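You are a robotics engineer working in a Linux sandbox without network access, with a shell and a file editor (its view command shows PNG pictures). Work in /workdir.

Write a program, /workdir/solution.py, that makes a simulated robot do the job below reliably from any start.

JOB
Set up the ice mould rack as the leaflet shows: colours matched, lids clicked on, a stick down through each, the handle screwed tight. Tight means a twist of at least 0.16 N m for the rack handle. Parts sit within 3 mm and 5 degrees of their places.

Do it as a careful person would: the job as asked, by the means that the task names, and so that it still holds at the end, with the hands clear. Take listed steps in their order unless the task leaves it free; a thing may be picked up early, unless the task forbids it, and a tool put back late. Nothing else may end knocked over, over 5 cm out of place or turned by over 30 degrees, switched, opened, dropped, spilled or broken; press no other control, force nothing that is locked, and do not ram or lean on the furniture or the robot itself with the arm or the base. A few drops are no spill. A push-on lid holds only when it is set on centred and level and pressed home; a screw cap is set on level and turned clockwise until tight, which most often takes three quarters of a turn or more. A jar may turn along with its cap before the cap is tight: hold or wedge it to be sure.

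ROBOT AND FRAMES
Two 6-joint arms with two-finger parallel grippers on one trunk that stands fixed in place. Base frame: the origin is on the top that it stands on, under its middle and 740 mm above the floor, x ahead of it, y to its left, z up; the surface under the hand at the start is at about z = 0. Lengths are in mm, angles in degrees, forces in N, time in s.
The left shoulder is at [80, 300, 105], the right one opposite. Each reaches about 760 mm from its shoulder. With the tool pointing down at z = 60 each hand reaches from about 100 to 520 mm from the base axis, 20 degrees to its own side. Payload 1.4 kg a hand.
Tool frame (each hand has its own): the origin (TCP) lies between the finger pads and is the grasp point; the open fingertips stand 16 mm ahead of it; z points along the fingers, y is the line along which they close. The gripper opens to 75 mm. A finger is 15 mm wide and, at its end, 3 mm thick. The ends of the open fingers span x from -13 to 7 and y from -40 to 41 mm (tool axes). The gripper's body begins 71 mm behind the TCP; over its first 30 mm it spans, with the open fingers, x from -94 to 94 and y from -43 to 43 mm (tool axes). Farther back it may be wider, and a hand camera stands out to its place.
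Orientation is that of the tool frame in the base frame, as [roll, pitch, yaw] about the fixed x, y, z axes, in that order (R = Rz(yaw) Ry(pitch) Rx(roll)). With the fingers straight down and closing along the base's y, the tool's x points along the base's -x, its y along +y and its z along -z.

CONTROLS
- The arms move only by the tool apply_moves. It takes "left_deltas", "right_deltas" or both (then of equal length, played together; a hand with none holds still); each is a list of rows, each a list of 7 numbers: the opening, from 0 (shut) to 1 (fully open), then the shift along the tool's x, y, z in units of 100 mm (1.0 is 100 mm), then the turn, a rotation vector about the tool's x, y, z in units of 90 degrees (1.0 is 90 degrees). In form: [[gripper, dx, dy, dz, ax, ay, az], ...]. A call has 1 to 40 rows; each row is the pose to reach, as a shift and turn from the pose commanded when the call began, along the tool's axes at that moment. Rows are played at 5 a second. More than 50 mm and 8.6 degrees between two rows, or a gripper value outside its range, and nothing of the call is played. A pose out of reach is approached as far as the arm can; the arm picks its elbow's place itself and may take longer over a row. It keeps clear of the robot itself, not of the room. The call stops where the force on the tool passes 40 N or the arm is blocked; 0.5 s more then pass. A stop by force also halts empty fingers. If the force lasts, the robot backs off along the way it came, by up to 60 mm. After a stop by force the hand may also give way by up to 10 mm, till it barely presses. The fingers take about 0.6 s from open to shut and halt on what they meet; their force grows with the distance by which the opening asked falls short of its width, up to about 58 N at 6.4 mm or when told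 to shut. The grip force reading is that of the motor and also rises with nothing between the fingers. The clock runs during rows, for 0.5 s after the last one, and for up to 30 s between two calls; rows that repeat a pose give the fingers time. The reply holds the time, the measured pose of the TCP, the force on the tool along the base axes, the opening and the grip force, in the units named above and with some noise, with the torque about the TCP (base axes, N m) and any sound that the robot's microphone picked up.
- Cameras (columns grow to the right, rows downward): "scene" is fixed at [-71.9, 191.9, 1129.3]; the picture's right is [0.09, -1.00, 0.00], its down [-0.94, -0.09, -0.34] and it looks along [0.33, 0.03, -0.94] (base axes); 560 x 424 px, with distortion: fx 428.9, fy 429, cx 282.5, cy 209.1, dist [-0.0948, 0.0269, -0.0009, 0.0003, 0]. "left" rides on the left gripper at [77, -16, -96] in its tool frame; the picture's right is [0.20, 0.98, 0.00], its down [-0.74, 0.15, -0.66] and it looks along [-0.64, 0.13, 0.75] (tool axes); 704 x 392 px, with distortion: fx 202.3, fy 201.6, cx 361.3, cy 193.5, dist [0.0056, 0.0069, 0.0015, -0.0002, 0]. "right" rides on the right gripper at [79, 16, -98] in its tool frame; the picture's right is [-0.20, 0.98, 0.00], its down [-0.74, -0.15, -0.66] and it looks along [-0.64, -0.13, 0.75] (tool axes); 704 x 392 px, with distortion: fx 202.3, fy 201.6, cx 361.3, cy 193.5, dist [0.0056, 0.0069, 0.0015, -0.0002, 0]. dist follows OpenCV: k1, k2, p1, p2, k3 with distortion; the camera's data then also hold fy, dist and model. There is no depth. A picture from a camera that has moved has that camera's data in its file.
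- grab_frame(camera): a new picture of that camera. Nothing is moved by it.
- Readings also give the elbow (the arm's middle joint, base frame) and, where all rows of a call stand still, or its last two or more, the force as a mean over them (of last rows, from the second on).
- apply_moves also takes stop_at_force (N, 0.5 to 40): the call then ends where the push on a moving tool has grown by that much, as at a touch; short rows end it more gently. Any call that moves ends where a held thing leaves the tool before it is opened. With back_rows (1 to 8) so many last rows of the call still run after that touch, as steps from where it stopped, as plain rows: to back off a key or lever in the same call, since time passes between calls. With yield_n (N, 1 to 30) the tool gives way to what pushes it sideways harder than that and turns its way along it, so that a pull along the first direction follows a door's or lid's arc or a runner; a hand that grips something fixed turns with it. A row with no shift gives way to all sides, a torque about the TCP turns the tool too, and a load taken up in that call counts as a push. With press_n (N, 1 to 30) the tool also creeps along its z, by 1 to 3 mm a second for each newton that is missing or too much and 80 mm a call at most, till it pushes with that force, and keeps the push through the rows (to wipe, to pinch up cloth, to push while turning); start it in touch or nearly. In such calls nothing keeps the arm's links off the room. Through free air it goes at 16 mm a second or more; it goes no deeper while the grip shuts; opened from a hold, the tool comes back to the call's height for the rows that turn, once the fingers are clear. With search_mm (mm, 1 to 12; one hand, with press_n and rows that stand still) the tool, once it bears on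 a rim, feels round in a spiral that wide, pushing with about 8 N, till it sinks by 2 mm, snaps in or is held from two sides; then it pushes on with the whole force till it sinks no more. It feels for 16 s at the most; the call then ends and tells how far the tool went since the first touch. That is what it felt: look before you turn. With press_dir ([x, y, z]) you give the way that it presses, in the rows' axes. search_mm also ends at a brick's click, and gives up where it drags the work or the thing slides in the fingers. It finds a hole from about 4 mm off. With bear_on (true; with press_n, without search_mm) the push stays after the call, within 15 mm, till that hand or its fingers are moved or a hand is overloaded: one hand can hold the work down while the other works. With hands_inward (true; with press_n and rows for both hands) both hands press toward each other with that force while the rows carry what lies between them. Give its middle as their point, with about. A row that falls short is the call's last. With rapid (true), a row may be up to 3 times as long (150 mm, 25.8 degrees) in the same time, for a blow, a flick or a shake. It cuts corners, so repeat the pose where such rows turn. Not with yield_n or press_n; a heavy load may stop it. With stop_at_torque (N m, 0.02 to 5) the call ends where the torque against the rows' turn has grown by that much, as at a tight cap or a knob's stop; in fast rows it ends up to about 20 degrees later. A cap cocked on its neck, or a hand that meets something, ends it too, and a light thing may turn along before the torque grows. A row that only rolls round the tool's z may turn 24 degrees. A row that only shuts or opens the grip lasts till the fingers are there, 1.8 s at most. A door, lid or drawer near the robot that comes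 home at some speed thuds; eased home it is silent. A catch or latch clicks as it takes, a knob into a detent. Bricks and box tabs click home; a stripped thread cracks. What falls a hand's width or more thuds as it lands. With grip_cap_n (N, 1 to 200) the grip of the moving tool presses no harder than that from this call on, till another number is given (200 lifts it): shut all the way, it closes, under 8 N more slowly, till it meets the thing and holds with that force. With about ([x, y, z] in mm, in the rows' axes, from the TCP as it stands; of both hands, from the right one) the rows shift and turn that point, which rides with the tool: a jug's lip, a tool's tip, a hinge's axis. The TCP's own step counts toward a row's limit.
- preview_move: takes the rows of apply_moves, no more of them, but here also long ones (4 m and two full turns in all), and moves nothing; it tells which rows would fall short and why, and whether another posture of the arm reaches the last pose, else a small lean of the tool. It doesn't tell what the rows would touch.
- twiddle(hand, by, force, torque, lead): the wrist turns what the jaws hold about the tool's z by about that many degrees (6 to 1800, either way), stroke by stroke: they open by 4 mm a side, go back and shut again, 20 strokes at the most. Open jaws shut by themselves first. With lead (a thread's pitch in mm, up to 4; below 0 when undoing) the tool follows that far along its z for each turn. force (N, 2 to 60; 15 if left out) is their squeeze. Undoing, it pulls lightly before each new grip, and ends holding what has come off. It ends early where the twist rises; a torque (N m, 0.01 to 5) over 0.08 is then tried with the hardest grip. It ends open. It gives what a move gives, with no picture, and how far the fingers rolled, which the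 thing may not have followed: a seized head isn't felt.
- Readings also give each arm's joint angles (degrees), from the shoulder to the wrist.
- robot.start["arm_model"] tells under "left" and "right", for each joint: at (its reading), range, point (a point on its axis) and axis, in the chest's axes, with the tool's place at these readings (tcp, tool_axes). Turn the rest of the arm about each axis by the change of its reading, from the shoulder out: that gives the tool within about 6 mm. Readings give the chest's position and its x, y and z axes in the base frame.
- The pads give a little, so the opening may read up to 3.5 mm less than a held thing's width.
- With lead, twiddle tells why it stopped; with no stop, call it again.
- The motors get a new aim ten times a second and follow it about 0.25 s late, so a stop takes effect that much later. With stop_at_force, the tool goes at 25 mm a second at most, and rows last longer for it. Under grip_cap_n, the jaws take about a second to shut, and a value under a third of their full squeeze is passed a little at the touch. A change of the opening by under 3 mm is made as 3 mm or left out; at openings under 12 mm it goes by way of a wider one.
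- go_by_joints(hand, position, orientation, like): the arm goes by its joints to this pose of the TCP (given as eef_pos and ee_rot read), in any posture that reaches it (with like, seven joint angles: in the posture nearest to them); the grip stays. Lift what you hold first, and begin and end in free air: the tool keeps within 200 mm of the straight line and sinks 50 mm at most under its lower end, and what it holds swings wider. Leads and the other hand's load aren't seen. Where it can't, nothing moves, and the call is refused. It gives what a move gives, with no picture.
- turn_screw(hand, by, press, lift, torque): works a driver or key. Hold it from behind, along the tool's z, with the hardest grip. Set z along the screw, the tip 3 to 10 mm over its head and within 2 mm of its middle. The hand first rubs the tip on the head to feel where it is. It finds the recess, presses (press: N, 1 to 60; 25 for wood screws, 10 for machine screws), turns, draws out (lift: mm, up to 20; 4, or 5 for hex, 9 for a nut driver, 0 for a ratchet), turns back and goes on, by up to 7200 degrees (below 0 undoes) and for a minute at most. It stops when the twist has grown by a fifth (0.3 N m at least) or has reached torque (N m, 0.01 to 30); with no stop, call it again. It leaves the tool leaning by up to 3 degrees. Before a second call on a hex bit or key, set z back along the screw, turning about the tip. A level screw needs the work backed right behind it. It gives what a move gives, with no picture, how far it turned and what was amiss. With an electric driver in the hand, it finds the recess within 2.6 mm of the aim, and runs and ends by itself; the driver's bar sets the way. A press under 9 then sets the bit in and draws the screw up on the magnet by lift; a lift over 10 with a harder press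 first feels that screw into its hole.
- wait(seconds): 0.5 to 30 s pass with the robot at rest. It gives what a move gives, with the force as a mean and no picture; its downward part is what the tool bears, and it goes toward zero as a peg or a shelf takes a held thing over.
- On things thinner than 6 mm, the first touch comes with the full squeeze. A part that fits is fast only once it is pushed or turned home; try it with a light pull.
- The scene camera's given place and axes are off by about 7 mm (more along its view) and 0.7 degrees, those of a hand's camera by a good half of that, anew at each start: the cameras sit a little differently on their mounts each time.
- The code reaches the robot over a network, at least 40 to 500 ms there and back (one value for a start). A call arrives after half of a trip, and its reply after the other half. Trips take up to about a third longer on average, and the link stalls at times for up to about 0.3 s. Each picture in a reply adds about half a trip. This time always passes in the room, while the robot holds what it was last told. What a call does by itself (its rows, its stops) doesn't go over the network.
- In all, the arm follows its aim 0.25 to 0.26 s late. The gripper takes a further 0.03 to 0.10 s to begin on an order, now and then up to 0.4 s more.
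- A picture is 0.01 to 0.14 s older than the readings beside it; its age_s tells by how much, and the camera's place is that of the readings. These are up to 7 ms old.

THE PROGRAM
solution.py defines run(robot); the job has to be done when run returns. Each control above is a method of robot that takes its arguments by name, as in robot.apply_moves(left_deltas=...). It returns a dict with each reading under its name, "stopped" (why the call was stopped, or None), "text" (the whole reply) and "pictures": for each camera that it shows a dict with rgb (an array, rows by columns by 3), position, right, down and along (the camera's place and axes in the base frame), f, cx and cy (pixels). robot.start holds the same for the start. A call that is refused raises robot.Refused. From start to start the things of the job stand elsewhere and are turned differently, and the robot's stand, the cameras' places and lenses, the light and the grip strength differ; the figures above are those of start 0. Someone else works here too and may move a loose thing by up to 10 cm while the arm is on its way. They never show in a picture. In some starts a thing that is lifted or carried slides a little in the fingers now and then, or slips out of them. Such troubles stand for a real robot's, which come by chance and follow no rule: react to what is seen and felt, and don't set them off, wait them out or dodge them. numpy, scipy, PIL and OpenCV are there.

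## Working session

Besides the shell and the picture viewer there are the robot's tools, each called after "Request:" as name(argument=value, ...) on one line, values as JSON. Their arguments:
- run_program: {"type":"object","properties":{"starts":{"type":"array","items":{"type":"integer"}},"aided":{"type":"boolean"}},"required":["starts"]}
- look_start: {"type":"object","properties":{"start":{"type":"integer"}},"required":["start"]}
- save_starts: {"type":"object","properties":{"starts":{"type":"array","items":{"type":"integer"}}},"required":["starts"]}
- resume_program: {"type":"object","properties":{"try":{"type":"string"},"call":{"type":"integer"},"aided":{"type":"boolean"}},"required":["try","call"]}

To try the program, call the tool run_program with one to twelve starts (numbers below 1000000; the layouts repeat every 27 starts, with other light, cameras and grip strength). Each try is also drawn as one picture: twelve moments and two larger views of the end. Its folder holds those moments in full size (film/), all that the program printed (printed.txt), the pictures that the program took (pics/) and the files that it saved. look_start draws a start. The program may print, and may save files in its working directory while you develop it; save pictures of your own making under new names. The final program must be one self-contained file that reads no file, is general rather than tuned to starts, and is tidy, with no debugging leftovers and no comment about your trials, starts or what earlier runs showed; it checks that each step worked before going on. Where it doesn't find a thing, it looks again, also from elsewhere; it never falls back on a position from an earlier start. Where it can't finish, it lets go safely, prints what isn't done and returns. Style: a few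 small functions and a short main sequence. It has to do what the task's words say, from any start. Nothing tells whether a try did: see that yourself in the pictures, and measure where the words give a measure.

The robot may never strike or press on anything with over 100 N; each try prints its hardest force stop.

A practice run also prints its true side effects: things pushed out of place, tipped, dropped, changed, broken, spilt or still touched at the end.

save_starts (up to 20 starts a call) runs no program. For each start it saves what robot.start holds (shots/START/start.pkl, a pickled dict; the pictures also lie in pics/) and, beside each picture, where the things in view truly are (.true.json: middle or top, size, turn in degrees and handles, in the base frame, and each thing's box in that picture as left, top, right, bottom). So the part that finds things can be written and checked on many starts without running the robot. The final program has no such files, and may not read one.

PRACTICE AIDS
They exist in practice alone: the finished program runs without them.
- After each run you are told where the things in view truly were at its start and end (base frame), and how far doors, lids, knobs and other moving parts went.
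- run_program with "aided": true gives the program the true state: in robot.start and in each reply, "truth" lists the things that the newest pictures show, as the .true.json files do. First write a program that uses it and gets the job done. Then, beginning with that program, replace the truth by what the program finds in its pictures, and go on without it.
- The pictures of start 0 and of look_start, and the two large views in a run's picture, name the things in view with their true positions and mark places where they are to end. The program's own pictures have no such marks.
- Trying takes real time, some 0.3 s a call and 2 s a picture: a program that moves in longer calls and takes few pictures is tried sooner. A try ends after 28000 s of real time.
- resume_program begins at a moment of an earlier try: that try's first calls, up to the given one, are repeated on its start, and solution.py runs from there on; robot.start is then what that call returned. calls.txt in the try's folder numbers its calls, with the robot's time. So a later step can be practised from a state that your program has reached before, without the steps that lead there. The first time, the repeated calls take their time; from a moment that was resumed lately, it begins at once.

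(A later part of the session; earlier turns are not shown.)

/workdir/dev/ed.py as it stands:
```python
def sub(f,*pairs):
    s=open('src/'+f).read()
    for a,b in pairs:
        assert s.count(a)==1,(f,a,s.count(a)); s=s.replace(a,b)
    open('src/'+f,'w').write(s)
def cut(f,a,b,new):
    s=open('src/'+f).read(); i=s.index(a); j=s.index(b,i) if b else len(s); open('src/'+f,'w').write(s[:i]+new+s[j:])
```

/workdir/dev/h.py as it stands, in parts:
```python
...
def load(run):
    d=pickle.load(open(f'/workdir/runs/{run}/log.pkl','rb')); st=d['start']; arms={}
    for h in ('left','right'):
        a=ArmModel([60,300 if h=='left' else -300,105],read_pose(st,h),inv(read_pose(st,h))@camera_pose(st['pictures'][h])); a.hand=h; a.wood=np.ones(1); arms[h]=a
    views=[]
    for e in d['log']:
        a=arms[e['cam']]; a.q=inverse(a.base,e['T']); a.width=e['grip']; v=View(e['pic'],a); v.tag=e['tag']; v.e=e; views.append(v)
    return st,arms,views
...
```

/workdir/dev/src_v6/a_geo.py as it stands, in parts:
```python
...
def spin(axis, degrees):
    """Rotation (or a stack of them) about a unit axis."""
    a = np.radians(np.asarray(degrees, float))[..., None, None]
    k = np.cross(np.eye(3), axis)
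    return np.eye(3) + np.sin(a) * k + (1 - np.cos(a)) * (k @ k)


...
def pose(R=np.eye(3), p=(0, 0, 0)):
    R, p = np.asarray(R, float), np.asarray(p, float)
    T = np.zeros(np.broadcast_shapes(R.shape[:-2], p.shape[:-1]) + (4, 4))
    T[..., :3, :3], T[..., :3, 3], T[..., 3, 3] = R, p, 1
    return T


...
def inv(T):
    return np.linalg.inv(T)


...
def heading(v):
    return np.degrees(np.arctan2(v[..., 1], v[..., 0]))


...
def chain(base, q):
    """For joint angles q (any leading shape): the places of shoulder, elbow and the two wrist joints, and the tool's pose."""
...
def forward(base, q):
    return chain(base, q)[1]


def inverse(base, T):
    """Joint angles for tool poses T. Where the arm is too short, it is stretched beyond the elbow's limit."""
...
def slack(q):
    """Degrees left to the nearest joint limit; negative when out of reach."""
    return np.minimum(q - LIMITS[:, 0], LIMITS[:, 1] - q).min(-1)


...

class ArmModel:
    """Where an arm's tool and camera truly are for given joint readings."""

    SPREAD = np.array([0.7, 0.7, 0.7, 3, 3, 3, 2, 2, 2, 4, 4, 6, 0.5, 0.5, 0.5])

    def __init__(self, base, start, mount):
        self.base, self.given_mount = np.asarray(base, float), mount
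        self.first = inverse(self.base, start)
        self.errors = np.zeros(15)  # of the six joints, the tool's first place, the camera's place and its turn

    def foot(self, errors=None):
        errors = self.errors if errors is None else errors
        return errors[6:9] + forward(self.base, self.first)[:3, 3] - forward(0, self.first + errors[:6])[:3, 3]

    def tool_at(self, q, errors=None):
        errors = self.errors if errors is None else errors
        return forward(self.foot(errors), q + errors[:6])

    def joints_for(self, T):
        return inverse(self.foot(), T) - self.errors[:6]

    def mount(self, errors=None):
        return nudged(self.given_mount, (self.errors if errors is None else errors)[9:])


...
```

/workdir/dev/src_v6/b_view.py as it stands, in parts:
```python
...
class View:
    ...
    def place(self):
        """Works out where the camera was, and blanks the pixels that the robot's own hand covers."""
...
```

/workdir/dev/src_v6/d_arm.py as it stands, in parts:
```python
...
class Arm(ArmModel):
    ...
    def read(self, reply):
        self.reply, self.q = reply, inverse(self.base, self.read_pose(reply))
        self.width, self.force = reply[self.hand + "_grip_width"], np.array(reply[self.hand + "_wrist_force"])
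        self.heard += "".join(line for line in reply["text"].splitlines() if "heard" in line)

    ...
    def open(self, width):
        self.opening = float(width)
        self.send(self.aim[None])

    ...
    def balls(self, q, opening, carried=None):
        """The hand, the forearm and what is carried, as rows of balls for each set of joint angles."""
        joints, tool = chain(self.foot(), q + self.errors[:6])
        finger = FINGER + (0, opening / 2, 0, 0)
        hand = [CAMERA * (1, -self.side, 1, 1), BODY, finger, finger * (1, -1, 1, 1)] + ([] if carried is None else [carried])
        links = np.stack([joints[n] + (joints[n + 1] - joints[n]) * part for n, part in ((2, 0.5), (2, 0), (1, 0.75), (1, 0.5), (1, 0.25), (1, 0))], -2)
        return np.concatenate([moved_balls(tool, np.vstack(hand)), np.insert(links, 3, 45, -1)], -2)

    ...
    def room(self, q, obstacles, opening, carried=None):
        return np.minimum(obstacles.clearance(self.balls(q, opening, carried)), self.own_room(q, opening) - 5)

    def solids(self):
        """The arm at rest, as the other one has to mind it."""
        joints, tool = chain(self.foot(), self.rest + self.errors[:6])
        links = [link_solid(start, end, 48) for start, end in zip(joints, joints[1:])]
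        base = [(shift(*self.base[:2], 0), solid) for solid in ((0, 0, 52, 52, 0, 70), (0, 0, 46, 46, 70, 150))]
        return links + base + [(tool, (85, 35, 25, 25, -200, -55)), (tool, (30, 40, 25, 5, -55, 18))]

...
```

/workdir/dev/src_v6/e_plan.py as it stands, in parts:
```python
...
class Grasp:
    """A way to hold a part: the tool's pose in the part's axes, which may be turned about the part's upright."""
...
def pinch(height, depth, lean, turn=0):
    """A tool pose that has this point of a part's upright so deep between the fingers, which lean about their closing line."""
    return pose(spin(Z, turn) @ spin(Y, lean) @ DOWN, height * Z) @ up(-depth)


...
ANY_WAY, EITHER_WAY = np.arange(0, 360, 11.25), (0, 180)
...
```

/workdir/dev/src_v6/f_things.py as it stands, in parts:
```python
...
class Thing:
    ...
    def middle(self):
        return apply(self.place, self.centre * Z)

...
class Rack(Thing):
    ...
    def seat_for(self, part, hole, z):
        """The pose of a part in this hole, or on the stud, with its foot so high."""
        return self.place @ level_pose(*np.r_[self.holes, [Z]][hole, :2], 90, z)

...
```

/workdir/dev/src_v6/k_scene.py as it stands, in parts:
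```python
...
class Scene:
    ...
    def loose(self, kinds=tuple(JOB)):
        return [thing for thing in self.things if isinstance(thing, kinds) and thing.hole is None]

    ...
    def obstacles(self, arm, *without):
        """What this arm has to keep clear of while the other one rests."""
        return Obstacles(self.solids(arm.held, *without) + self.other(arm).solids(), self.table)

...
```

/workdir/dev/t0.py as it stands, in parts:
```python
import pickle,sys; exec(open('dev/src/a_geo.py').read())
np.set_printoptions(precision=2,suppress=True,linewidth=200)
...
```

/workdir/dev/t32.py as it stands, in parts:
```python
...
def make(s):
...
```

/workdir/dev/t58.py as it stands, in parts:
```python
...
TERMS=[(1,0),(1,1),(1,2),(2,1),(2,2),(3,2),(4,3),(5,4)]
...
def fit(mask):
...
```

```bash
cd /workdir/dev; cat x_dev.py e20.py e21.py h.py v.sh; cat t57.py t58.py t59.py
```

```text
# ---- development hooks
import pickle, time, os, traceback, io
OUT = open('out.txt', 'w')
np.set_printoptions(precision=1, suppress=True, linewidth=220)
VIEWS = []; TRUTH = [None]
CALLS = [0]; T0 = time.time(); CLOCK = [0]
def log(*a): print(f'[{CALLS[0]} {CLOCK[0]:.0f} {time.process_time():.0f}]', *[f'{x:.2f}' if isinstance(x, (float, np.floating)) else x for x in a], file=OUT, flush=True)
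class Spy:
    def __init__(s, robot): s.robot = robot; s.start = robot.start; s.Refused = robot.Refused
    def __getattr__(s, name):
        f = getattr(s.robot, name)
        def call(**kw):
            o = f(**kw); CALLS[0] += 1; CLOCK[0] = o.get('clock', CLOCK[0])
            if 'truth' in o: TRUTH[0] = o['truth']
            extra = [l for l in o['text'].split('\n') if l and not l.startswith(('left_', 'right_', 'clock', 'chest')) and 'joints allow' not in l and 'stops so far' not in l]
            if name != 'grab_frame' and (extra or o.get('stopped')): log('   >>', name, o.get('stopped'), ' | '.join(extra)[:400])
            return o
        return call
_look = Arm.look
def look(self):
    v = _look(self); v.call = CALLS[0]
    e = dict(hand=self.hand, call=CALLS[0], q=v.q, width=v.width, focal=v.focal, centre=v.centre, dist=v.dist, errors=self.errors.copy(),
             held=None if self.held is None else (type(self.held).__name__, self.held.colour, self.grip.copy()))
    with open('views.pkl', 'ab') as f: pickle.dump(e, f)
    return v
Arm.look = look
CLASSES = dict(Arm=Arm, Scene=Scene, Table=Table, Mould=Mould, Lid=Lid, Stick=Stick, Handle=Handle, Rack=Rack, Holder=Holder, Obstacles=Obstacles)
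class Saver(pickle.Pickler):
    def persistent_id(s, o):
        if isinstance(o, Spy): return 'robot'
        if isinstance(o, type) and o.__name__ in CLASSES: return o.__name__
def truths(point, within=30):
    T = TRUTH[0]
    if T is None: return ''
    T = T['things'] if isinstance(T, dict) else T
    return ' | '.join(f"{t['name'].split()[-1]} {t['centre']} y{t.get('yaw')} t{t.get('tilt')}" for t in T if 'centre' in t and np.hypot(*(np.array(t['centre'][:2]) - point[:2])) < within).replace('.0', '')
def checkpoint(scene):
    if scene.table is None: return
    for t in scene.things: t.others = None
    sights = [t.sighting for t in scene.things]
    for t in scene.things: t.sighting = None
    tb = scene.table; keep = tb.points, tb.field, [a.reply for a in scene.arms], [a.wood for a in scene.arms]; tb.points = tb.field = None
    for a in scene.arms: a.reply = None; a.wood = a.wood[-2000:]
    with open(f'cp{CALLS[0]}.pkl', 'wb') as f: Saver(f, 2).dump(scene)
    tb.points, tb.field = keep[:2]
    for t, v in zip(scene.things, sights): t.sighting = v
    for a, r, w in zip(scene.arms, *keep[2:]): a.reply = r; a.wood = w
def restore(robot, run, call):
    class Loader(pickle.Unpickler):
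        def persistent_load(s, k): return robot if k == 'robot' else CLASSES[k]
    scene = Loader(open(f'/workdir/runs/{run}/cp{call}.pkl', 'rb')).load(); tb = scene.table
    tb.points = tb.CORNER + tb.CELL * grid(*map(range, (*tb.SIZE, tb.LEVELS))); tb.forget(Obstacles(MAST)); CALLS[0] = call
    scene.__dict__.setdefault('sweeps', 0)
    for t in scene.things: t.__dict__.setdefault('looks', 0)
    for a in scene.arms: a.__dict__.setdefault('squeeze', 20)
    if robot:
        for a in scene.arms: a.read(robot.start)
    return scene
def brief(scene):
    for a in scene.workers: log(a.hand, a.errors)
    log('rack', scene.rack.place[:2, 3], heading(scene.rack.place[:3, 0]), 'holder', scene.holder.place[:2, 3], heading(scene.holder.place[:3, 0]))
    log(' | '.join(f'{p} {p.middle.round().astype(int)} t{p.tilt:.0f} {p.score:.2f}' for p in scene.loose((Mould, Lid, Handle))))
def run(robot):
    scene = Scene(Spy(robot))
    try:
        survey(scene); brief(scene); log('leaflet', apply(inv(scene.rack.place), scene.fixed[-1][0][:3, 3]))
        assemble(scene); checkpoint(scene); retire(scene)
        log('ALL DONE' if scene.due() is None else 'GAVE UP')
    except Exception: log(traceback.format_exc())
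    checkpoint(scene)
def seek(arm, newtons, mm):
    way = (forward(0, arm.aim)[:3, :3].T @ -Z).tolist()
    reply = arm.robot.apply_moves(**{arm.hand + "_deltas": [[arm.opening / 75, 0, 0, 0, 0, 0, 0]] * 2}, press_n=newtons, search_mm=mm, press_dir=way)
    arm.read(reply); log('SEEK', reply['text'][:900].replace('\n', ' / '))
    arm.aim, arm.trust = arm.q.copy(), np.zeros(6)
def run(robot):
    robot = Spy(robot); scene = restore(robot, '026_start109', 567); arm = scene.arms[0]; part = arm.held
    try:
        hole, tool = destination(scene, arm, 5)
        view = arm.look(); feel_grip(scene, arm, view); seat = scene.rack.seat_for(part, 5, 66)
        log('mine', part.middle, heading(part.place[:3, 0]), part.tilt, 'lid', scene.seated(Lid)[5].middle, heading(scene.seated(Lid)[5].place[:3, 0]), truths(seat[:3, 3]))
        hole, tool = destination(scene, arm, 5)
        tool = aim_at(scene, arm, 5, tool); log('mine', part.middle, heading(part.place[:3, 0]), part.tilt, truths(seat[:3, 3]))
        lower(arm, tool, 32, 16)
        arm.look(); log('mine', part.middle, heading(part.place[:3, 0]), part.tilt, truths(seat[:3, 3]))
        seek(arm, 8, 4)
        arm.look(); log('mine', part.middle, heading(part.place[:3, 0]), part.tilt, truths(seat[:3, 3]), gap(arm.tool, tool), arm.force)
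        arm.send(np.tile(arm.aim, (3, 1))); log(gap(arm.tool, tool), arm.force)
    except Exception: log(traceback.format_exc())
"""offline harness"""
import pickle,sys,glob,json,time,os
for f in sorted(glob.glob('/workdir/dev/src/[a-w]_*.py')): exec(compile(open(f).read(),f,'exec'))
np.set_printoptions(precision=2,suppress=True,linewidth=200)
def read_pose(o,h):
    r,p,y=o[h+'_ee_rot']; return pose(spin(Z,y)@spin(Y,p)@spin(X,r),o[h+'_eef_pos'])
def load(run):
    d=pickle.load(open(f'/workdir/runs/{run}/log.pkl','rb')); st=d['start']; arms={}
    for h in ('left','right'):
        a=ArmModel([60,300 if h=='left' else -300,105],read_pose(st,h),inv(read_pose(st,h))@camera_pose(st['pictures'][h])); a.hand=h; a.wood=np.ones(1); arms[h]=a
    views=[]
    for e in d['log']:
        a=arms[e['cam']]; a.q=inverse(a.base,e['T']); a.width=e['grip']; v=View(e['pic'],a); v.tag=e['tag']; v.e=e; views.append(v)
    return st,arms,views
def show(ims,out='/workdir/dev/a.png',cols=2,sc=1,flip=False):
    ims=[cv2.resize(np.ascontiguousarray(i[::-1,::-1] if flip else i),None,fx=sc,fy=sc,interpolation=cv2.INTER_CUBIC if sc>1 else cv2.INTER_AREA) for i in ims]
    H=max(i.shape[0] for i in ims);W=max(i.shape[1] for i in ims); o=np.zeros((-(-len(ims)//cols)*H,cols*W,3),np.uint8)
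    for k,i in enumerate(ims): o[k//cols*H:k//cols*H+i.shape[0],k%cols*W:k%cols*W+i.shape[1]]=i
    cv2.imwrite(out,o[...,::-1])
def big(v,sc): return cv2.resize(v.pixels[...,:3].copy(),None,fx=sc,fy=sc,interpolation=cv2.INTER_CUBIC)
def dots(im,uv,c=(255,255,0),sc=1,r=0):
    for p in np.reshape(uv,(-1,2)):
        if np.isfinite(p).all() and abs(p).max()<5000: cv2.circle(im,tuple(np.int32(np.round((p+.5)*sc-.5)).tolist()),r,c,-1)
RUNS7=[f'007_start{s}' for s in (1,2,3,6,8,11,14,15,16,17,21,24)]
def truth(s):
    out={}
    for f in glob.glob(f'/workdir/shots/{s}/pics/*.true.json'):
        for t in json.load(open(f))['things']: out[(t['name'],tuple(t['centre']))]=t
    return list(out.values())
def loaded(run):
    st,arms,V=load(run); E,rack=pickle.load(open(f'/workdir/runs/{run}/cal.pkl','rb'))
    for h,a in arms.items(): a.errors=E[h]
    for v in V: v.place()
    return st,arms,V,rack
def state(run):
    d=pickle.load(open(f'/workdir/runs/{run}/state.pkl','rb')); arms={}
    for h in ('left','right'):
        a=Arm.__new__(Arm); a.held=None; a.__dict__.update(d['arms'][h]); arms[h]=a
    files=[f for f in sorted(glob.glob(f'/workdir/runs/{run}/pics/*.png'),key=lambda f:int(os.path.basename(f).split('_')[0])) if 'scene' not in f and not os.path.basename(f).startswith('000')]
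    files=files[len(files)-len(d['views']):]; V=[]
    for e,f in zip(d['views'],files):
        a=arms[e['hand']]; assert e['hand'] in f; q,w=a.q,a.width; a.q,a.width=e['q'],e['width']
        v=View(dict(rgb=cv2.imread(f)[...,::-1].copy(),f=e['focal'][0],fy=e['focal'][1],cx=e['centre'][0],cy=e['centre'][1],dist=e['dist']),a); v.e=e; v.call=e['call']; V.append(v); a.q,a.width=q,w
    return d,arms,V
def log(*a): pass
def truths(*a): return ''
import copy as _copy
def scene_at(run,call=None):
    cps=sorted(int(os.path.basename(f)[2:-4]) for f in glob.glob(f'/workdir/runs/{run}/cp*.pkl')); c=cps[-1] if call is None else max([cps[0]]+[k for k in cps if k<=call])
    class Loader(pickle.Unpickler):
        def persistent_load(s,k): return None if k=='robot' else globals()[k]
    sc=Loader(open(f'/workdir/runs/{run}/cp{c}.pkl','rb')).load(); tb=sc.table
    tb.points=tb.CORNER+tb.CELL*grid(*map(range,(*tb.SIZE,tb.LEVELS))); tb.forget(Obstacles(MAST))
    sc.__dict__.setdefault('sweeps', 0)
    for t in sc.things: t.__dict__.setdefault('looks', 0)
    for a in sc.arms: a.__dict__.setdefault('squeeze', 20)
    return sc
def entries(run):
    out=[]
    with open(f'/workdir/runs/{run}/views.pkl','rb') as f:
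        while True:
            try: out.append(pickle.load(f))
            except EOFError: break
    files=[f for f in sorted(glob.glob(f'/workdir/runs/{run}/pics/*.png'),key=lambda f:int(os.path.basename(f).split('_')[0])) if 'scene' not in f and not os.path.basename(f).startswith('000')]
    files=files[len(files)-len(out):]
    for e,f in zip(out,files): assert e['hand'] in f; e['file']=f
    return out
def view_of(sc,e):
    a=sc.arms[e['hand']=='right']; q,w=a.q,a.width; a.q,a.width=e['q'],e['width']
    v=View(dict(rgb=cv2.imread(e['file'])[...,::-1].copy(),f=e['focal'][0],fy=e['focal'][1],cx=e['centre'][0],cy=e['centre'][1],dist=e['dist']),a); v.e=e; v.call=e['call']; a.q,a.width=q,w
    if e['held']: v.part=globals()[e['held'][0]](v.tool@e['held'][2],e['held'][1]); v.grip=e['held'][2]
    else: v.part=None
    return v
def views_at(run,*calls):
    sc=scene_at(run,calls[0]); return sc,[view_of(sc,e) for e in entries(run) if e['call'] in calls]
def overlay(v,things,sc=3,box=None,marks=True):
    im=big(v,sc)
    for t in things:
        for m,step in t.edges(v,t.place,3):
            if not len(m): continue
            hid=t.hidden(v,apply(t.place,m[:,:3])); dots(im,v.project(apply(t.place,m[~hid,:3])),(0,255,255),sc,1)
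            if marks: dots(im,m[(step>9)&~hid,3:5],(255,0,0),sc,1)
    if box is not None:
        c=np.nan_to_num(v.project(box[0]),nan=200); w,h=box[1:]; x=int(np.clip(c[0]-w/2,0,704-w)); y=int(np.clip(c[1]-h/2,0,392-h)); im=im[y*sc:(y+h)*sc,x*sc:(x+w)*sc]
    return im
#!/bin/bash
# v.sh run from to [grep]: log lines between call numbers
awk -v a=$2 -v b=$3 '{c=substr($1,2)+0; if ($1!~/^\[/ || (c>=a && c<=b)) print}' /workdir/runs/$1/out.txt | grep -v "None stops so far" | grep -E "${4:-.}" | sed -E 's/^\[([0-9]+) [0-9]+ [0-9]+\]/\1/; s/  +/ /g; s/\[ /[/g' | cut -c1-${W:-170}
from h import *
from multiprocessing import Pool
def one(s):
    run=f'030_start{s}'; T=truth(s%27); E=entries(run); out=[]; sc=None; last=None
    rk=[t for t in T if t['name']=='ice mould rack'][0]; rack=level_pose(*rk['centre'][:2],rk['yaw']+90)
    cps=sorted(int(os.path.basename(f)[2:-4]) for f in glob.glob(f'/workdir/runs/{run}/cp*.pkl'))
    for n,e in enumerate(E):
        if e['call']>640: break
        c=max([cps[0]]+[k for k in cps if k<=e['call']])
        if c!=last: sc=scene_at(run,c); last=c
        v=view_of(sc,e); early=e['call']<=cps[0]
        still=np.linalg.norm(sc.rack.place[:2,3]-rack[:2,3])<9
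        if early and still and np.linalg.norm(v.eye-sc.rack.middle)<520:
            p=sight_rack(v,sc.rack.place,2)
            if p is not None:
                for k in box((-70,-100,48),(70,100,48))[::2]: out.append((e['hand'],e['call'],'rack',v.q,apply(inv(v.camera)@p,k),apply(rack,k)))
        for t in sc.things:
            if not isinstance(t,Plastic) or t.tilt>15: continue
            if np.linalg.norm(t.middle-v.eye)>380: continue
            if v.part is not None and t.hole is None and np.linalg.norm(t.middle-v.part.middle)<45: continue
            if t.hole is None:
                m=[u for u in T if ('lid' in u['name'])==isinstance(t,Lid) and COLOURS[t.colour] in u['name'] and u['tilt']<2 and np.hypot(*(np.array(u['centre'][:2])-t.middle[:2]))<14]
                if not m: continue
                true=np.r_[m[0]['centre'][:2],m[0]['foot_top_z'][0]+t.height*(.44 if isinstance(t,Lid) else .8)]
            else:
                if not still or isinstance(t,Mould): continue
                true=apply(rack,np.r_[Rack.holes[t.hole][:2],68.5+11])
            u=_copy.copy(t); u.place=shift(t.place[:3,3])@pose(spin(Z,heading(t.place[:3,0]))); u.oriented=False; u.others=Obstacles(sc.solids(t))
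            if (u.colouring(v) or 0)<0.4: continue
            u.refit([v],[12,12,12,.5,.5,.01])
            if (u.likeness([v]) or 0)>0.7: out.append((e['hand'],e['call'],'seat' if t.hole is not None else type(t).__name__,v.q,apply(inv(v.camera)@u.place,u.height*(.44 if isinstance(t,Lid) else .8)*Z),true))
    sc=scene_at(run,0)
    return s,out,{a.hand:(a.base,a.first,a.given_mount,a.errors) for a in sc.workers},cps[0]
import copy as _copy
with Pool(2) as p: R=p.map(one,range(120,132))
pickle.dump(R,open('obs.pkl','wb'))
for s,o,_,_ in R: print(s,{(h,k):sum(1 for x in o if x[0]==h and x[2]==k) for h in('left','right') for k in('rack','Lid','Mould','seat')}.values())
from h import *
from scipy.optimize import least_squares
from scipy.sparse import lil_matrix
R=pickle.load(open('obs.pkl','rb')); G=[]
for s,o,arms,c0 in R:
    for h,(base,first,mount,err) in arms.items():
        a=ArmModel.__new__(ArmModel); a.base,a.first,a.given_mount,a.errors=base,first,mount,err
        O=[x for x in o if x[0]==h]
        G.append(dict(s=s,h=h,a=a,q=np.array([x[3] for x in O]),p=np.array([x[4] for x in O]),t=np.array([x[5] for x in O]),kind=np.array([x[2] for x in O]),call=np.array([x[1] for x in O]),c0=c0))
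def feats(q):
    J,T=chain(0,q); yaw=spin(Z,q[...,0]); ay=yaw@Y; com=apply(T,[(-25,0,-110)])[...,0,:] if T.ndim>2 else apply(T,(-25,0,-110))
    def tq(axis,p,m): return (np.cross(m-p,-Z)*axis).sum(-1)/300
    a5=(yaw@spin(Y,q[...,1]+q[...,2]+q[...,3]-90))@Z
    return np.stack([tq(ay,J[0],J[1]),tq(ay,J[1],J[2]),tq(ay,J[2],com),tq(a5,J[3],com),tq(T[...,:3,2],T[...,:3,3]+T[...,:3,0]*-44,com)],-1)
TERMS=[(1,0),(1,1),(1,2),(2,1),(2,2),(3,2),(4,3),(5,4)]
def sag(q,g):
    F=feats(q); d=np.zeros(q.shape)
    for (j,k),c in zip(TERMS,g): d[...,j]+=c*F[...,k]
    return d
def res(D,e,g,sel=slice(None)):
    a=D['a']; q=D['q'][sel]; d0=sag(a.first,g)
    cam=forward(e[6:9]+g[-1]*Z+forward(a.base,a.first)[:3,3]-forward(0,a.first+e[:6])[:3,3],q+e[:6]+sag(q,g)-d0)@a.mount(e)
    p=(inv(cam)@np.c_[D['t'][sel],np.ones(len(q))][...,None])[:,:3,0]; o=D['p'][sel]; r=p-o; u=unit(o); al=(r*u).sum(1,keepdims=True); dist=np.linalg.norm(o,axis=1,keepdims=True)
    return np.c_[(r-al*u)/(0.7+dist/400),al/(1+dist/40)],cam
def fit(mask):
    NG=len(TERMS)+1
    def f(x):
        g=x[:NG]*mask; out=[x[:NG]/5]
        for n,D in enumerate(G): e=x[NG+15*n:NG+15*n+15]; out+=[res(D,e,g)[0].ravel(),e/ArmModel.SPREAD]
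        return np.concatenate(out)
    x=np.r_[np.zeros(NG),np.concatenate([D['a'].errors for D in G])]; S=lil_matrix((len(f(x)),len(x)),dtype=int); S[:,:NG]=1; i=NG
    for n,D in enumerate(G): k=len(D['q'])*4+15; S[i:i+k,NG+15*n:NG+15*n+15]=1; i+=k
    for it in range(6):
        r=f(x); Jm=np.zeros((len(r),len(x))); Sd=S.toarray()
        for k in range(NG): y=x.copy(); y[k]+=1e-4; Jm[:,k]=(f(y)-r)/1e-4
        for k in range(15):
            y=x.copy(); y[NG+k::15]+=1e-4; Jm[:,NG+k::15]=((f(y)-r)/1e-4)[:,None]*Sd[:,NG+k::15]
        w=1/(1+r**2/2); x=x-np.linalg.solve(Jm.T@(Jm*w[:,None])+1e-6*np.eye(len(x)),Jm.T@(w*r))
    r=f(x); print('cost',np.log1p(r**2/2).sum().round(1),'g',x[:NG]*mask); return x[:NG]*mask,x[NG:].reshape(-1,15)
if __name__=='__main__':
    out=[]
    for mask in ([0]*9,[0]*8+[1],[1]*9):
        g,E=fit(np.array(mask)); out.append((g,E)); print(' mean',E.mean(0),'\n sd',E.std(0))
    pickle.dump(out,open('fit.pkl','wb'))
from t58 import *
out=pickle.load(open('fit.pkl','rb')); gf,Ef=out[2]
def tcp(D,e,g,q):
    a=D['a']; return forward(e[6:9]+g[-1]*Z+forward(a.base,a.first)[:3,3]-forward(0,a.first+e[:6])[:3,3],q+e[:6]+sag(q,g)-sag(a.first,g))
def evaluate(g,spread,mean=0,use=('rack',),label=''):
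    P=[];Zs=[];Rch=[];H=[]
    for D,ef in zip(G,Ef):
        cal=np.isin(D['kind'],use)&(D['call']<=D['c0']); late=D['call']>D['c0']
        if not late.any() or not cal.any(): continue
        D2=dict(D); t0=D['t'].copy(); isr=D['kind']=='rack'; c=t0[isr].mean(0)*(1,1,0)
        def f(x):
            D2['t']=t0.copy(); D2['t'][isr]=apply(shift(c)@level_pose(*x[15:])@shift(-c),t0[isr]); return res(D2,x[:15]+mean,g,cal)[0].ravel()
        x=np.r_[D['a'].errors,0,0,0]
        for sc in (3,1): x=solve(f,np.r_[spread,40,40,8] if D['h']=='left' else np.r_[spread,1,1,.2],sc,x)
        e=x[:15]+mean; r,cam=res(D,e,g,late); dist=np.linalg.norm(D['p'][late],axis=1); near=dist<260
        P+=list((np.linalg.norm(r[:,:3],axis=1)*(0.7+dist/400))[near]); q=D['q'][late][near]
        d=(tcp(D,e,g,q)-tcp(D,ef,gf,q))[:,:3,3]; Zs+=list(d); Rch+=list(np.linalg.norm(forward(0,q)[:,:2,3],axis=1))
    P,Zs,Rch=map(np.array,(P,Zs,Rch))
    print(label,'perp median/90%',np.percentile(P,(50,90)),*[f'| r<{b}: z {Zs[m,2].mean():.1f}+-{Zs[m,2].std():.1f} xy {np.linalg.norm(Zs[m,:2],axis=1).mean():.1f}' for a,b in((0,250),(250,350),(350,450),(450,700)) for m in [(Rch>a)&(Rch<b)]])
evaluate(np.zeros(9),ArmModel.SPREAD,label='now')
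evaluate(gf,ArmModel.SPREAD,label='sag')
S=np.array([.4,.4,.4,2.5,1.5,2,1,1,1.2,2,2,4.5,.3,.3,.3])
evaluate(gf,S,label='sag tight')
evaluate(np.zeros(9),S,out[0][1].mean(0),label='mean tight')
print(Ef[:,:9].round(1))
```

```bash
cd /workdir/dev; cat > t60.py <<'E'
import t58
from t58 import *
def feats2(q):
    a=np.radians(q); return np.stack([np.sin(a[...,1]),np.cos(a[...,1]+a[...,2]-np.radians(104)),np.sin(a[...,1]+a[...,2]+a[...,3]),np.sin(a[...,4])*np.cos(a[...,1]+a[...,2]+a[...,3])],-1)
t58.feats=feats2
res_=[]
for terms in ([(1,0),(1,1),(2,1),(3,2)],[(1,0),(1,1),(1,2),(2,1),(2,2),(3,2),(4,3)],[(1,0),(1,1),(2,1)]):
    t58.TERMS[:]=terms
    g,E=fit(np.ones(len(terms)+1)); print(terms,'\n mean',E.mean(0),'\n sd',E.std(0)); res_.append((terms,g,E))
pickle.dump(res_,open('fit2.pkl','wb'))
E
time python3 t60.py; python3 - <<'E'
import pickle
d=pickle.load(open('/workdir/shots/0/start.pkl','rb'))
for j in d['arm_model']['left']['joints'] if 'joints' in d['arm_model']['left'] else d['arm_model']['left'].items(): print(j)
E
```

```text
cost 1606.1 g [ 0.58  1.31  0.98  0.14 -2.62]
[(1, 0), (1, 1), (2, 1), (3, 2)] 
 mean [ 0.23  0.34  0.15  0.34 -0.42  0.67  0.34  0.14 -0.19 -0.86  0.33 -1.7  -0.11  0.09  0.14] 
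 sd [0.33 0.38 0.29 2.1  1.05 1.49 0.93 0.68 1.24 1.32 1.91 4.23 0.2  0.2  0.17]
cost 1601.5 g [ 0.56  1.3   0.37  0.97 -0.39  0.38  0.02 -2.44]
[(1, 0), (1, 1), (1, 2), (2, 1), (2, 2), (3, 2), (4, 3)] 
 mean [ 0.23  0.24  0.25  0.29 -0.42  0.67  0.19  0.1  -0.16 -0.88  0.33 -1.64 -0.1   0.09  0.14] 
 sd [0.33 0.36 0.31 2.1  1.05 1.49 0.87 0.68 1.17 1.32 1.91 4.21 0.21 0.2  0.18]
cost 1610.4 g [ 0.57  1.51  0.73 -2.8 ]
[(1, 0), (1, 1), (2, 1)] 
 mean [ 0.24  0.37  0.15  0.36 -0.42  0.67  0.31  0.14 -0.18 -0.84  0.43 -1.91 -0.13  0.08  0.14] 
 sd [0.33 0.39 0.3  2.09 1.05 1.49 0.92 0.68 1.21 1.31 1.9  4.26 0.2  0.2  0.17]
('at', [0.53, 25.26, 0.01, 76.15, 79.89, 89.73, 0.56])
('range', [[-148.0, 173.0], [-88.0, 118.0], [0.0, 0.0], [2.0, 175.0], [-88.0, 88.0], [2.0, 178.0], [-118.0, 118.0]])
('point', [[60.0, 300.0, -40.9], [80.0, 299.8, 0.0], [80.0, 299.8, 0.0], [192.7, 298.8, 238.8], [444.7, 296.4, 249.1], [482.5, 296.1, 174.2], [442.2, 296.3, 139.8]])
('axis', [[0.0, 0.0, -1.0], [0.0092, 1.0, 0.0], [0.0, 0.0, 0.0], [0.0092, 1.0, 0.0], [0.0092, 1.0, 0.0], [0.9997, -0.0092, -0.0228], [0.0228, 0.0044, 0.9997]])
('slides', [False, False, False, False, False, False, False])
('tcp', [395.2, 295.7, 9.9])
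('tool_axes', [[-0.9997, -0.0006, 0.0228], [-0.0007, 1.0, -0.0044], [-0.0228, -0.0044, -0.9997]])
real	0m10.051s
user	0m12.213s
sys	0m0.300s
```

```bash
cd /workdir/dev; cat > /tmp/e.py <<'E'
from ed import *
cut('a_geo.py','class ArmModel:','    def mount(self','''def sag(q):
    """How far the arm's weight bends shoulder and elbow beyond what they read, as against their usual bend."""
    upper, fore = np.sin(np.radians(q[..., 1:2])), np.cos(np.radians(q[..., 1:2] + q[..., 2:3] - 104))
    return (0.57 * upper + 1.51 * fore - 1.39) * np.eye(6)[1] + (0.73 * fore - 0.58) * np.eye(6)[2]


class ArmModel:
    """Where an arm's tool and camera truly are for given joint readings."""

    SPREAD = np.array([0.45, 0.45, 0.4, 2.5, 1.5, 2, 1, 1, 1.2, 2, 2, 4.5, 0.3, 0.3, 0.3])
    DROOP = 2.8  # how far the tool hangs below its reading at the start

    def __init__(self, base, start, mount):
        self.base, self.given_mount = np.asarray(base, float), mount
        self.first = inverse(self.base, start)
        self.errors = np.zeros(15)  # of the six joints, the tool's first place, the camera's place and its turn

    def foot(self, errors):
        return errors[6:9] + forward(self.base, self.first)[:3, 3] - self.DROOP * Z - forward(0, self.first + sag(self.first) + errors[:6])[:3, 3]

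    def links_at(self, q, errors=None):
        errors = self.errors if errors is None else errors
        return chain(self.foot(errors), q + sag(q) + errors[:6])

    def tool_at(self, q, errors=None):
        return self.links_at(q, errors)[1]

    def joints_for(self, T):
        q = inverse(self.foot(self.errors), T) - self.errors[:6]
        return q - sag(q - sag(q))

''')
sub('d_arm.py',('joints, tool = chain(self.foot(), q + self.errors[:6])','joints, tool = self.links_at(q)'),('joints, tool = chain(self.foot(), self.rest + self.errors[:6])','joints, tool = self.links_at(self.rest)'))
E
PYTHONPATH=. python3 /tmp/e.py; grep -n "foot()" src/*.py; ls /workdir/runs/030_start120 | grep -v "^cp"; cat t55.py; cat t56.py; cat t32.py
```

```text
calls.txt
film
film.png
out.txt
pics
printed.txt
solution.py
views.pkl
from h import *
for run,c in (('030_start124',410),('030_start124',495),('030_start130',440)):
    sc=scene_at(run,c); parts=sc.loose(Stick); print(run,c,len(parts),sc.rack.middle,heading(sc.rack.place[:3,0]),heading(sc.holder.place[:3,0]))
    holes=sc.free_holes(parts[0])
    take=np.array([grasp_costs(sc,p,[p.place])[0] for p in parts]); home=home_costs(sc,parts[0],holes)
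    for p,t in zip(parts,take):
        print(p.middle.round(),'L',(t[0]+home[:,0]).min(1).round(1),'R',(t[1]+home[:,1]).min(1).round(1),'leans L',sorted({-60+10*(i//4) for i in np.flatnonzero(np.isfinite(t[0]))}),'R',sorted({-60+10*(i//4) for i in np.flatnonzero(np.isfinite(t[1]))}))
    for h,t in zip(holes,home): print(h,'leans L',sorted({-60+10*(i//4) for i in np.flatnonzero(np.isfinite(t[0]))}),'R',sorted({-60+10*(i//4) for i in np.flatnonzero(np.isfinite(t[1]))}))
from h import *
for run,c in (('030_start124',410),('030_start130',440),('030_start123',404)):
    sc=scene_at(run,c); part=sc.loose(Stick)[0]; arm=sc.arms[0]; print(run,arm.errors[:6],[(str(t),t.middle.round()) for t in sc.loose((Mould,Lid,Handle))])
    for hole in (0,1):
        place=homes(sc,part,[hole])[0]
        for gi in (12,16,20,24,28):
            g=part.grasps[gi]; T=pose(p=np.outer((0,.5,1),37*Z))[:,None]@place@g.tools; q=arm.joints_for(T)
            ob=sc.obstacles(arm,part); ob2=Obstacles(sc.solids(part)); 
            print(hole,gi,'slack',slack(q).min(0).round(),'own',arm.own_room(q,24).min(0).round()-5,'obst',ob.clearance(arm.balls(q,24)).min(0).round(),'noclutter',ob2.clearance(arm.balls(q,24)).min(0).round(),q[2,slack(q).min(0).argmax()].round())
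from h import *
def log(*a): pass
d=pickle.load(open('/workdir/runs/010_start0/state.pkl','rb'))
class FakeTable:
    def __init__(s,rack): s.rack=rack
    def flat(s,p): return True
    def distance(s,p): return np.full(p.shape[:-1],99.)
    def spots(s,known,radius):
        P=grid(range(40,480,60),range(-500,700,60),[0]).reshape(-1,3); r=known.distance(P+10*Z,90); return [P[k] for k in np.argsort(-r,kind='stable') if r[k]>radius+15][::2]
def make(s):
    sc=Scene.__new__(Scene); sc.arms=[]
    for h in ('left','right'):
        a=Arm.__new__(Arm); a.held=None; a.squeeze=10; a.__dict__.update(d['arms'][h]); a.errors=np.zeros(15); a.rest=a.joints_for(a.over(50 if h=='left' else -25,290,230,23)); a.q=a.rest.copy(); sc.arms.append(a)
    sc.workers=sc.arms; T=truth(s); r=[t for t in T if 'rack' in t['name']][0]
    sc.rack=Rack(level_pose(*r['centre'][:2],r['yaw']+90)); sc.table=FakeTable(sc.rack)
    sc.fixed=MAST+[(sc.rack.place@pose(spin(Y,13),(222,0,0)),(8,210,0,0,0,330))]; sc.things=[sc.rack]
    st=np.array([t['centre'] for t in T if 'stick' in t['name']]); y=(st[:,1].min()+90) if s!=6 else st[:,1].min()+90
    sc.holder=Holder(level_pose(st[0,0],y,90,8),PALE); sc.things+=[sc.holder]+[Stick(sc.holder.place@shift(k*X),PALE) for k in Holder.slots]
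    for t in T:
        w=t['name'].split()
        if w[0] in ('purple','orange','green'):
            c=['purple','orange','green'].index(w[0])
            if w[-1]=='lid': sc.things.append(Lid(level_pose(*t['centre'][:2],t['yaw'],t['centre'][2]-12.5),c))
            else: sc.things.append(Mould.lying(c,np.array(t['centre'])+2*Z*(t['tilt']<5),t['yaw'],t['tilt']))
    return sc
if __name__=='__main__':
  for s in map(int,sys.argv[1:]):
    sc=make(s); out=[]; t0=time.time()
    for kind in (Mould,Lid,Stick):
        for it in range(12):
            parts=[p for p in sc.loose(kind) if sc.free_holes(p)]
            if not parts: break
            way=choose(sc,parts)
            if way is None: out.append('NOWAY'+str([p.middle.round().tolist() for p in parts])); break
            p,a,g,hole=way; c,tool=reach(sc,a,p,p.place,p.rises[0],[g]); tool=tool[0]; a.opening=g.opening; a.width=g.opening
            r=''
            for b in sc.arms:
                if b is not a: b.q=b.rest.copy()
            try: viewpoints(a,p.middle,tool[:3,:3],sc.obstacles(a),85)[0]
            except IndexError: r+='V'
            goal=a.joints_for(up(p.rises[0])@tool)
            if not (a.route(goal,sc.obstacles(a),True) or a.route(goal,sc.obstacles(a),False)): r+='R'
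            a.q=goal; a.held=p; a.grip=inv(tool)@p.place; a.width=g.width; a.opening=0
            hole,t2=destination(sc,a,hole); c2=reach(sc,a,p,t2@a.grip,p.rises[hole is not None],[Grasp(inv(a.grip),[0],0,a.width+16,10)])[0]
            goal=a.joints_for(up(p.rises[hole is not None])@t2)
            if slack(goal)<0: r+='U'
            elif not (a.route(goal,sc.obstacles(a),True) or a.route(goal,sc.obstacles(a),False)): r+='r'
            a.q=np.nan_to_num(goal); a.held=None; p.hole=hole; p.place=up(p.seat-p.release)@t2@a.grip if hole is not None else t2@a.grip
            lean=np.degrees(np.arccos(-inv(a.grip)[2,2]))
            out.append(f'{a.hand[0]}{"-" if hole is None else hole}:{lean:.0f}/{c[0]+c2[0]:.0f}{r}')
        out.append('|')
        for h in range(6):
            if h not in sc.seated(kind): p=kind(sc.rack.seat_for(None,h,kind.seat),PALE if kind is Stick else h//2); p.hole=h; sc.things.append(p)
    print(s,f'{time.time()-t0:.0f}s',' '.join(out),flush=True)
```

```bash
cd /workdir/dev; cat > t61.py <<'E'
from t32 import *
def eased(arm,T,pivot,most):
    q=arm.joints_for(T); axes=pose(spin(Z,q[...,0]),pivot)
    return axes@pose(spin(Y,-np.clip(1.7*(q[...,3]-83),0,most)))@inv(axes)@T
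GR=[Grasp(pinch(height,8,lean),EITHER_WAY,2,24,20,0) for lean in range(-70,71,10) for height in (42,48,58,72,90)]
TOOLS=np.concatenate([g.tools for g in GR])
def feas(arm,place,rises,most,ob,held):
    P=pose(p=np.outer(rises,Z))[:,None]@place; T=P@TOOLS
    T=eased(arm,T,P[...,:3,3],np.array(most)[:,None]); q=arm.joints_for(T)
    ok=slack(q).min(0)>2; room=np.full(len(TOOLS),-1.)
    if ok.any(): room[ok]=arm.room(q[:,ok],ob,24).min(0)
    return (room>1.5).reshape(-1,2).any(1)
for s in range(27):
    sc=make(s); sc.things=[t for t in sc.things if not isinstance(t,Plastic)]; st=sc.loose(Stick)
    for k in (Mould,Lid):
        for h in range(6): p=k(sc.rack.seat_for(None,h,k.seat),h//2); p.hole=h; sc.things.append(p)
    line=f'{s:2d} rack {sc.rack.middle[:2].round()} hold {sc.holder.place[:2,3].round()} '
    for off,most in ((0,(0,0,0)),(-5,(0,0,0)),(-5,(1.5,5,8))):
        o=''
        for a in sc.arms:
            a.errors[3]=off
            take=np.array([feas(a,p.place,(0,17,34),(0,0,0),sc.obstacles(a,p),0) for p in st])
            home=np.array([feas(a,sc.rack.seat_for(None,h,66),(0,26,41),most,sc.obstacles(a),1) for h in range(6)])
            M=(take[:,None]&home).any(-1); o+=''.join(str(n) for n in M.sum(0))+('' if a.hand=='left' else ' ')+'/'*(a.hand=='left')
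            if a.hand=='left': ML=M
        r,c=linear_sum_assignment(-1.*(M|ML)); line+=f'| {o}{(M|ML)[r,c].sum()} '
    print(line,flush=True)
E
time python3 t61.py
```

```text
 0 rack [298. 258.] hold [395. -15.] | 333355/003444 6 | 001044/002444 4 | 333355/002446 6 
 1 rack [296. 238.] hold [395. -15.] | 333355/033444 6 | 001245/033444 5 | 333355/033446 6 
 2 rack [281. 260.] hold [395. -15.] | 333355/003444 6 | 001043/003444 4 | 333355/003446 6 
 3 rack [290. 150.] hold [ 395. -115.] | 334444/444666 6 | 114444/344446 6 | 334444/344666 6 
 4 rack [290. 200.] hold [395. -65.] | 324344/344446 6 | 003344/044446 5 | 334444/044466 6 
 5 rack [290. 250.] hold [395. -15.] | 333355/003444 6 | 001044/003444 4 | 333355/003446 6 
 6 rack [288. -47.] hold [ 395. -279.] | 000000/666666 6 | 000000/666666 6 | 000000/666666 6 
 7 rack [290. 150.] hold [ 395. -115.] | 334444/444666 6 | 114444/344446 6 | 334444/344666 6 
 8 rack [282. 248.] hold [395. -15.] | 303355/033444 6 | 002145/003444 4 | 323355/003446 6 
 9 rack [290. 250.] hold [395. -15.] | 333355/003444 6 | 001044/003444 4 | 333355/003446 6 
10 rack [290. 150.] hold [ 395. -115.] | 334444/444666 6 | 114444/344446 6 | 334444/344666 6 
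11 rack [240. 200.] hold [345. -65.] | 304455/344466 6 | 003355/344446 6 | 305455/344666 6 
12 rack [291. 137.] hold [ 395. -115.] | 334444/444666 6 | 114444/444666 6 | 434444/446666 6 
13 rack [278. 245.] hold [400. -14.] | 333355/033444 6 | 002044/033444 5 | 323355/033446 6 
14 rack [287. 103.] hold [ 395. -165.] | 444444/444666 6 | 444444/444666 6 | 444444/466666 6 
15 rack [290. 250.] hold [395. -15.] | 333355/003444 6 | 001044/003444 4 | 333355/003446 6 
16 rack [309. 244.] hold [395. -15.] | 333355/003444 6 | 001244/003444 4 | 333355/003446 6 
17 rack [304. 243.] hold [395. -15.] | 333355/033444 6 | 001345/003444 4 | 333355/003446 6 
18 rack [283. 247.] hold [395. -15.] | 333345/034444 6 | 100033/003444 5 | 333355/003446 6 
19 rack [303. 243.] hold [395. -15.] | 333355/033444 6 | 001245/003444 4 | 333355/003446 6 
20 rack [275. 250.] hold [395. -15.] | 333355/033444 6 | 001044/003444 4 | 333355/003446 6 
21 rack [274. 263.] hold [395. -15.] | 333355/003444 6 | 001043/003444 4 | 333355/003446 6 
22 rack [286. 207.] hold [395. -65.] | 203344/344446 6 | 003344/034446 5 | 314344/034466 6 
23 rack [290. 250.] hold [395. -15.] | 333355/003444 6 | 001044/003444 4 | 333355/003446 6 
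24 rack [286. 254.] hold [403. -28.] | 303355/003444 5 | 003244/002444 4 | 323344/002446 6 
25 rack [290. 250.] hold [395. -15.] | 333355/003444 6 | 001044/003444 4 | 333355/003446 6 
26 rack [290. 250.] hold [395. -15.] | 333355/003444 6 | 001044/003444 4 | 333355/003446 6 
real	0m19.059s
user	0m18.744s
sys	0m0.488s
```

```bash
cd /workdir/dev; cat > t62.py <<'E'
exec(open('t61.py').read().split('for s in range(27)')[0])
def L(m): return ' '.join(f'{-70+10*k}:'+''.join('abcde'[j] for j in range(5) if m[k*5+j]) for k in range(15) if m[k*5:k*5+5].any())
for s in (11,22,24,0):
    sc=make(s); sc.things=[t for t in sc.things if not isinstance(t,Plastic)]; st=sc.loose(Stick)
    for k in (Mould,Lid):
        for h in range(6): p=k(sc.rack.seat_for(None,h,k.seat),h//2); p.hole=h; sc.things.append(p)
    a=sc.arms[0]; print(s,sc.rack.seat_for(None,1,0)[:2,3],heading(sc.rack.place[:3,0]))
    for off in (0,-5):
        a.errors[3]=off
        for h in (0,1): print('  off',off,'hole',h,L(feas(a,sc.rack.seat_for(None,h,66),(0,26,41),(1.5,5,8),sc.obstacles(a),1)))
        for p in st[::-1][:3]: print('  take',p.middle[:2],L(feas(a,p.place,(0,17,34),(0,0,0),sc.obstacles(a,*[u for u in st if u.middle[1]>=p.middle[1]]),0)))
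E
python3 t62.py
```

```text
11 [194. 276.] 0.0
  off 0 hole 0 -40:a -30:abc -20:abcd -10:abcd 0:abcd 10:abcd 20:abcd 30:abc 40:abc 50:a
  off 0 hole 1 -10:a 0:a
  take [345.  25.] -50:e -40:cde -30:abcde -20:abcde -10:abcde 0:bc
  take [345. -11.] -40:de -30:bcde -20:abcde -10:abcde
  take [345. -47.] -50:e -40:de -30:abcde -20:abcde -10:abc
  off -5 hole 0 -30:ab -20:abc -10:abc 0:abc 10:abc 20:abc 30:abc 40:a
  off -5 hole 1 
  take [345.  25.] -50:e -40:cde -30:abcde -20:abcde -10:abcd
  take [345. -11.] -40:de -30:bcde -20:abcde -10:abc
  take [345. -47.] -50:e -40:de -30:abcde -20:abcde -10:a
22 [244.04 285.3 ] -3.0000000000000004
  off 0 hole 0 -40:ab -30:abc -20:abcd -10:abcd 0:abcde 10:abcd 20:abcd 30:abcd 40:abc 50:a
  off 0 hole 1 -20:ab -10:abc 0:abc 10:abc 20:ab 30:a
  take [395.  25.] -50:e -40:abcde -30:abcde -20:abcde -10:abcd
  take [395. -11.] -50:e -40:de -30:abcde -20:abcde -10:abc
  take [395. -47.] -50:de -40:abcde -30:abcde -20:abcd
  off -5 hole 0 -30:ab -20:abc -10:abcd 0:abcd 10:abcd 20:abc 30:abc 40:a
  off -5 hole 1 -20:a -10:ab 0:ab 10:ab 20:a
  take [395.  25.] -50:e -40:abcde -30:abcde -20:abcde -10:ab 30:de 40:e
  take [395. -11.] -50:e -40:de -30:abcde -20:abcd
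  take [395. -47.] -50:de -40:abcde -30:abcde -20:abc
24 [233.55 325.7 ] 5.0
  off 0 hole 0 -40:ab -30:abc -20:abcd -10:abcd 0:abcde 10:abcd 20:abcd 30:abcd 40:abc
  off 0 hole 1 -20:ab -10:abc 0:abc 10:abc 20:ab
  take [403.  62.] -50:e -40:de -30:abcde -20:abcde -10:abcde 0:b 10:abcde 20:abcde 30:de 40:e
  take [403.  26.] -50:e -40:de -30:abcde -20:abcde -10:abcd
  take [403. -10.] -60:e -50:de -40:abcde -30:abcde -20:abcde -10:ab
  off -5 hole 0 -30:ab -20:abc -10:abcd 0:abcd 10:abcd 20:abc 30:abc 40:a
  off -5 hole 1 -10:ab 0:ab 10:ab 20:a
  take [403.  62.] -50:e -40:de -30:abcde -20:abcde -10:abc 10:abcde 20:abcde 30:de 40:e
  take [403.  26.] -50:e -40:de -30:abcde -20:abcde -10:a 30:abcde 40:cde 50:de
  take [403. -10.] -60:e -50:de -40:abcde -30:abcde -20:abcd
0 [250.68 333.19] 1.0
  off 0 hole 0 -40:abc -30:abcd -20:abcde -10:abcde 0:abcde 10:abcde 20:abcde 30:abcd 40:abcd 50:bc
  off 0 hole 1 -30:ab -20:abc -10:abcd 0:abc 10:abc 20:abc 30:ab 40:a
  take [395.  75.] -40:de -30:bcde -20:abcde -10:abcde 0:bc 10:abcde 20:cde 30:de 40:e
  take [395.  39.] -40:e -30:cde -20:abcde -10:abcd 30:cde 40:e
  take [395.   3.] -50:e -40:de -30:abcde -20:abcde -10:abc
  off -5 hole 0 -40:ab -30:abc -20:abcd -10:abcd 0:abcd 10:abcd 20:abcd 30:abc 40:abc
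  off -5 hole 1 -30:a -20:ab -10:abc 0:abc 10:abc 20:ab 30:a
  take [395.  75.] -40:de -30:bcde -20:abcde -10:abcd 10:abcde 20:cde 30:de 40:e
  take [395.  39.] -40:e -30:cde -20:abcde -10:abc 20:abcde 30:cde 40:e
  take [395.   3.] -50:e -40:de -30:abcde -20:abcd
```

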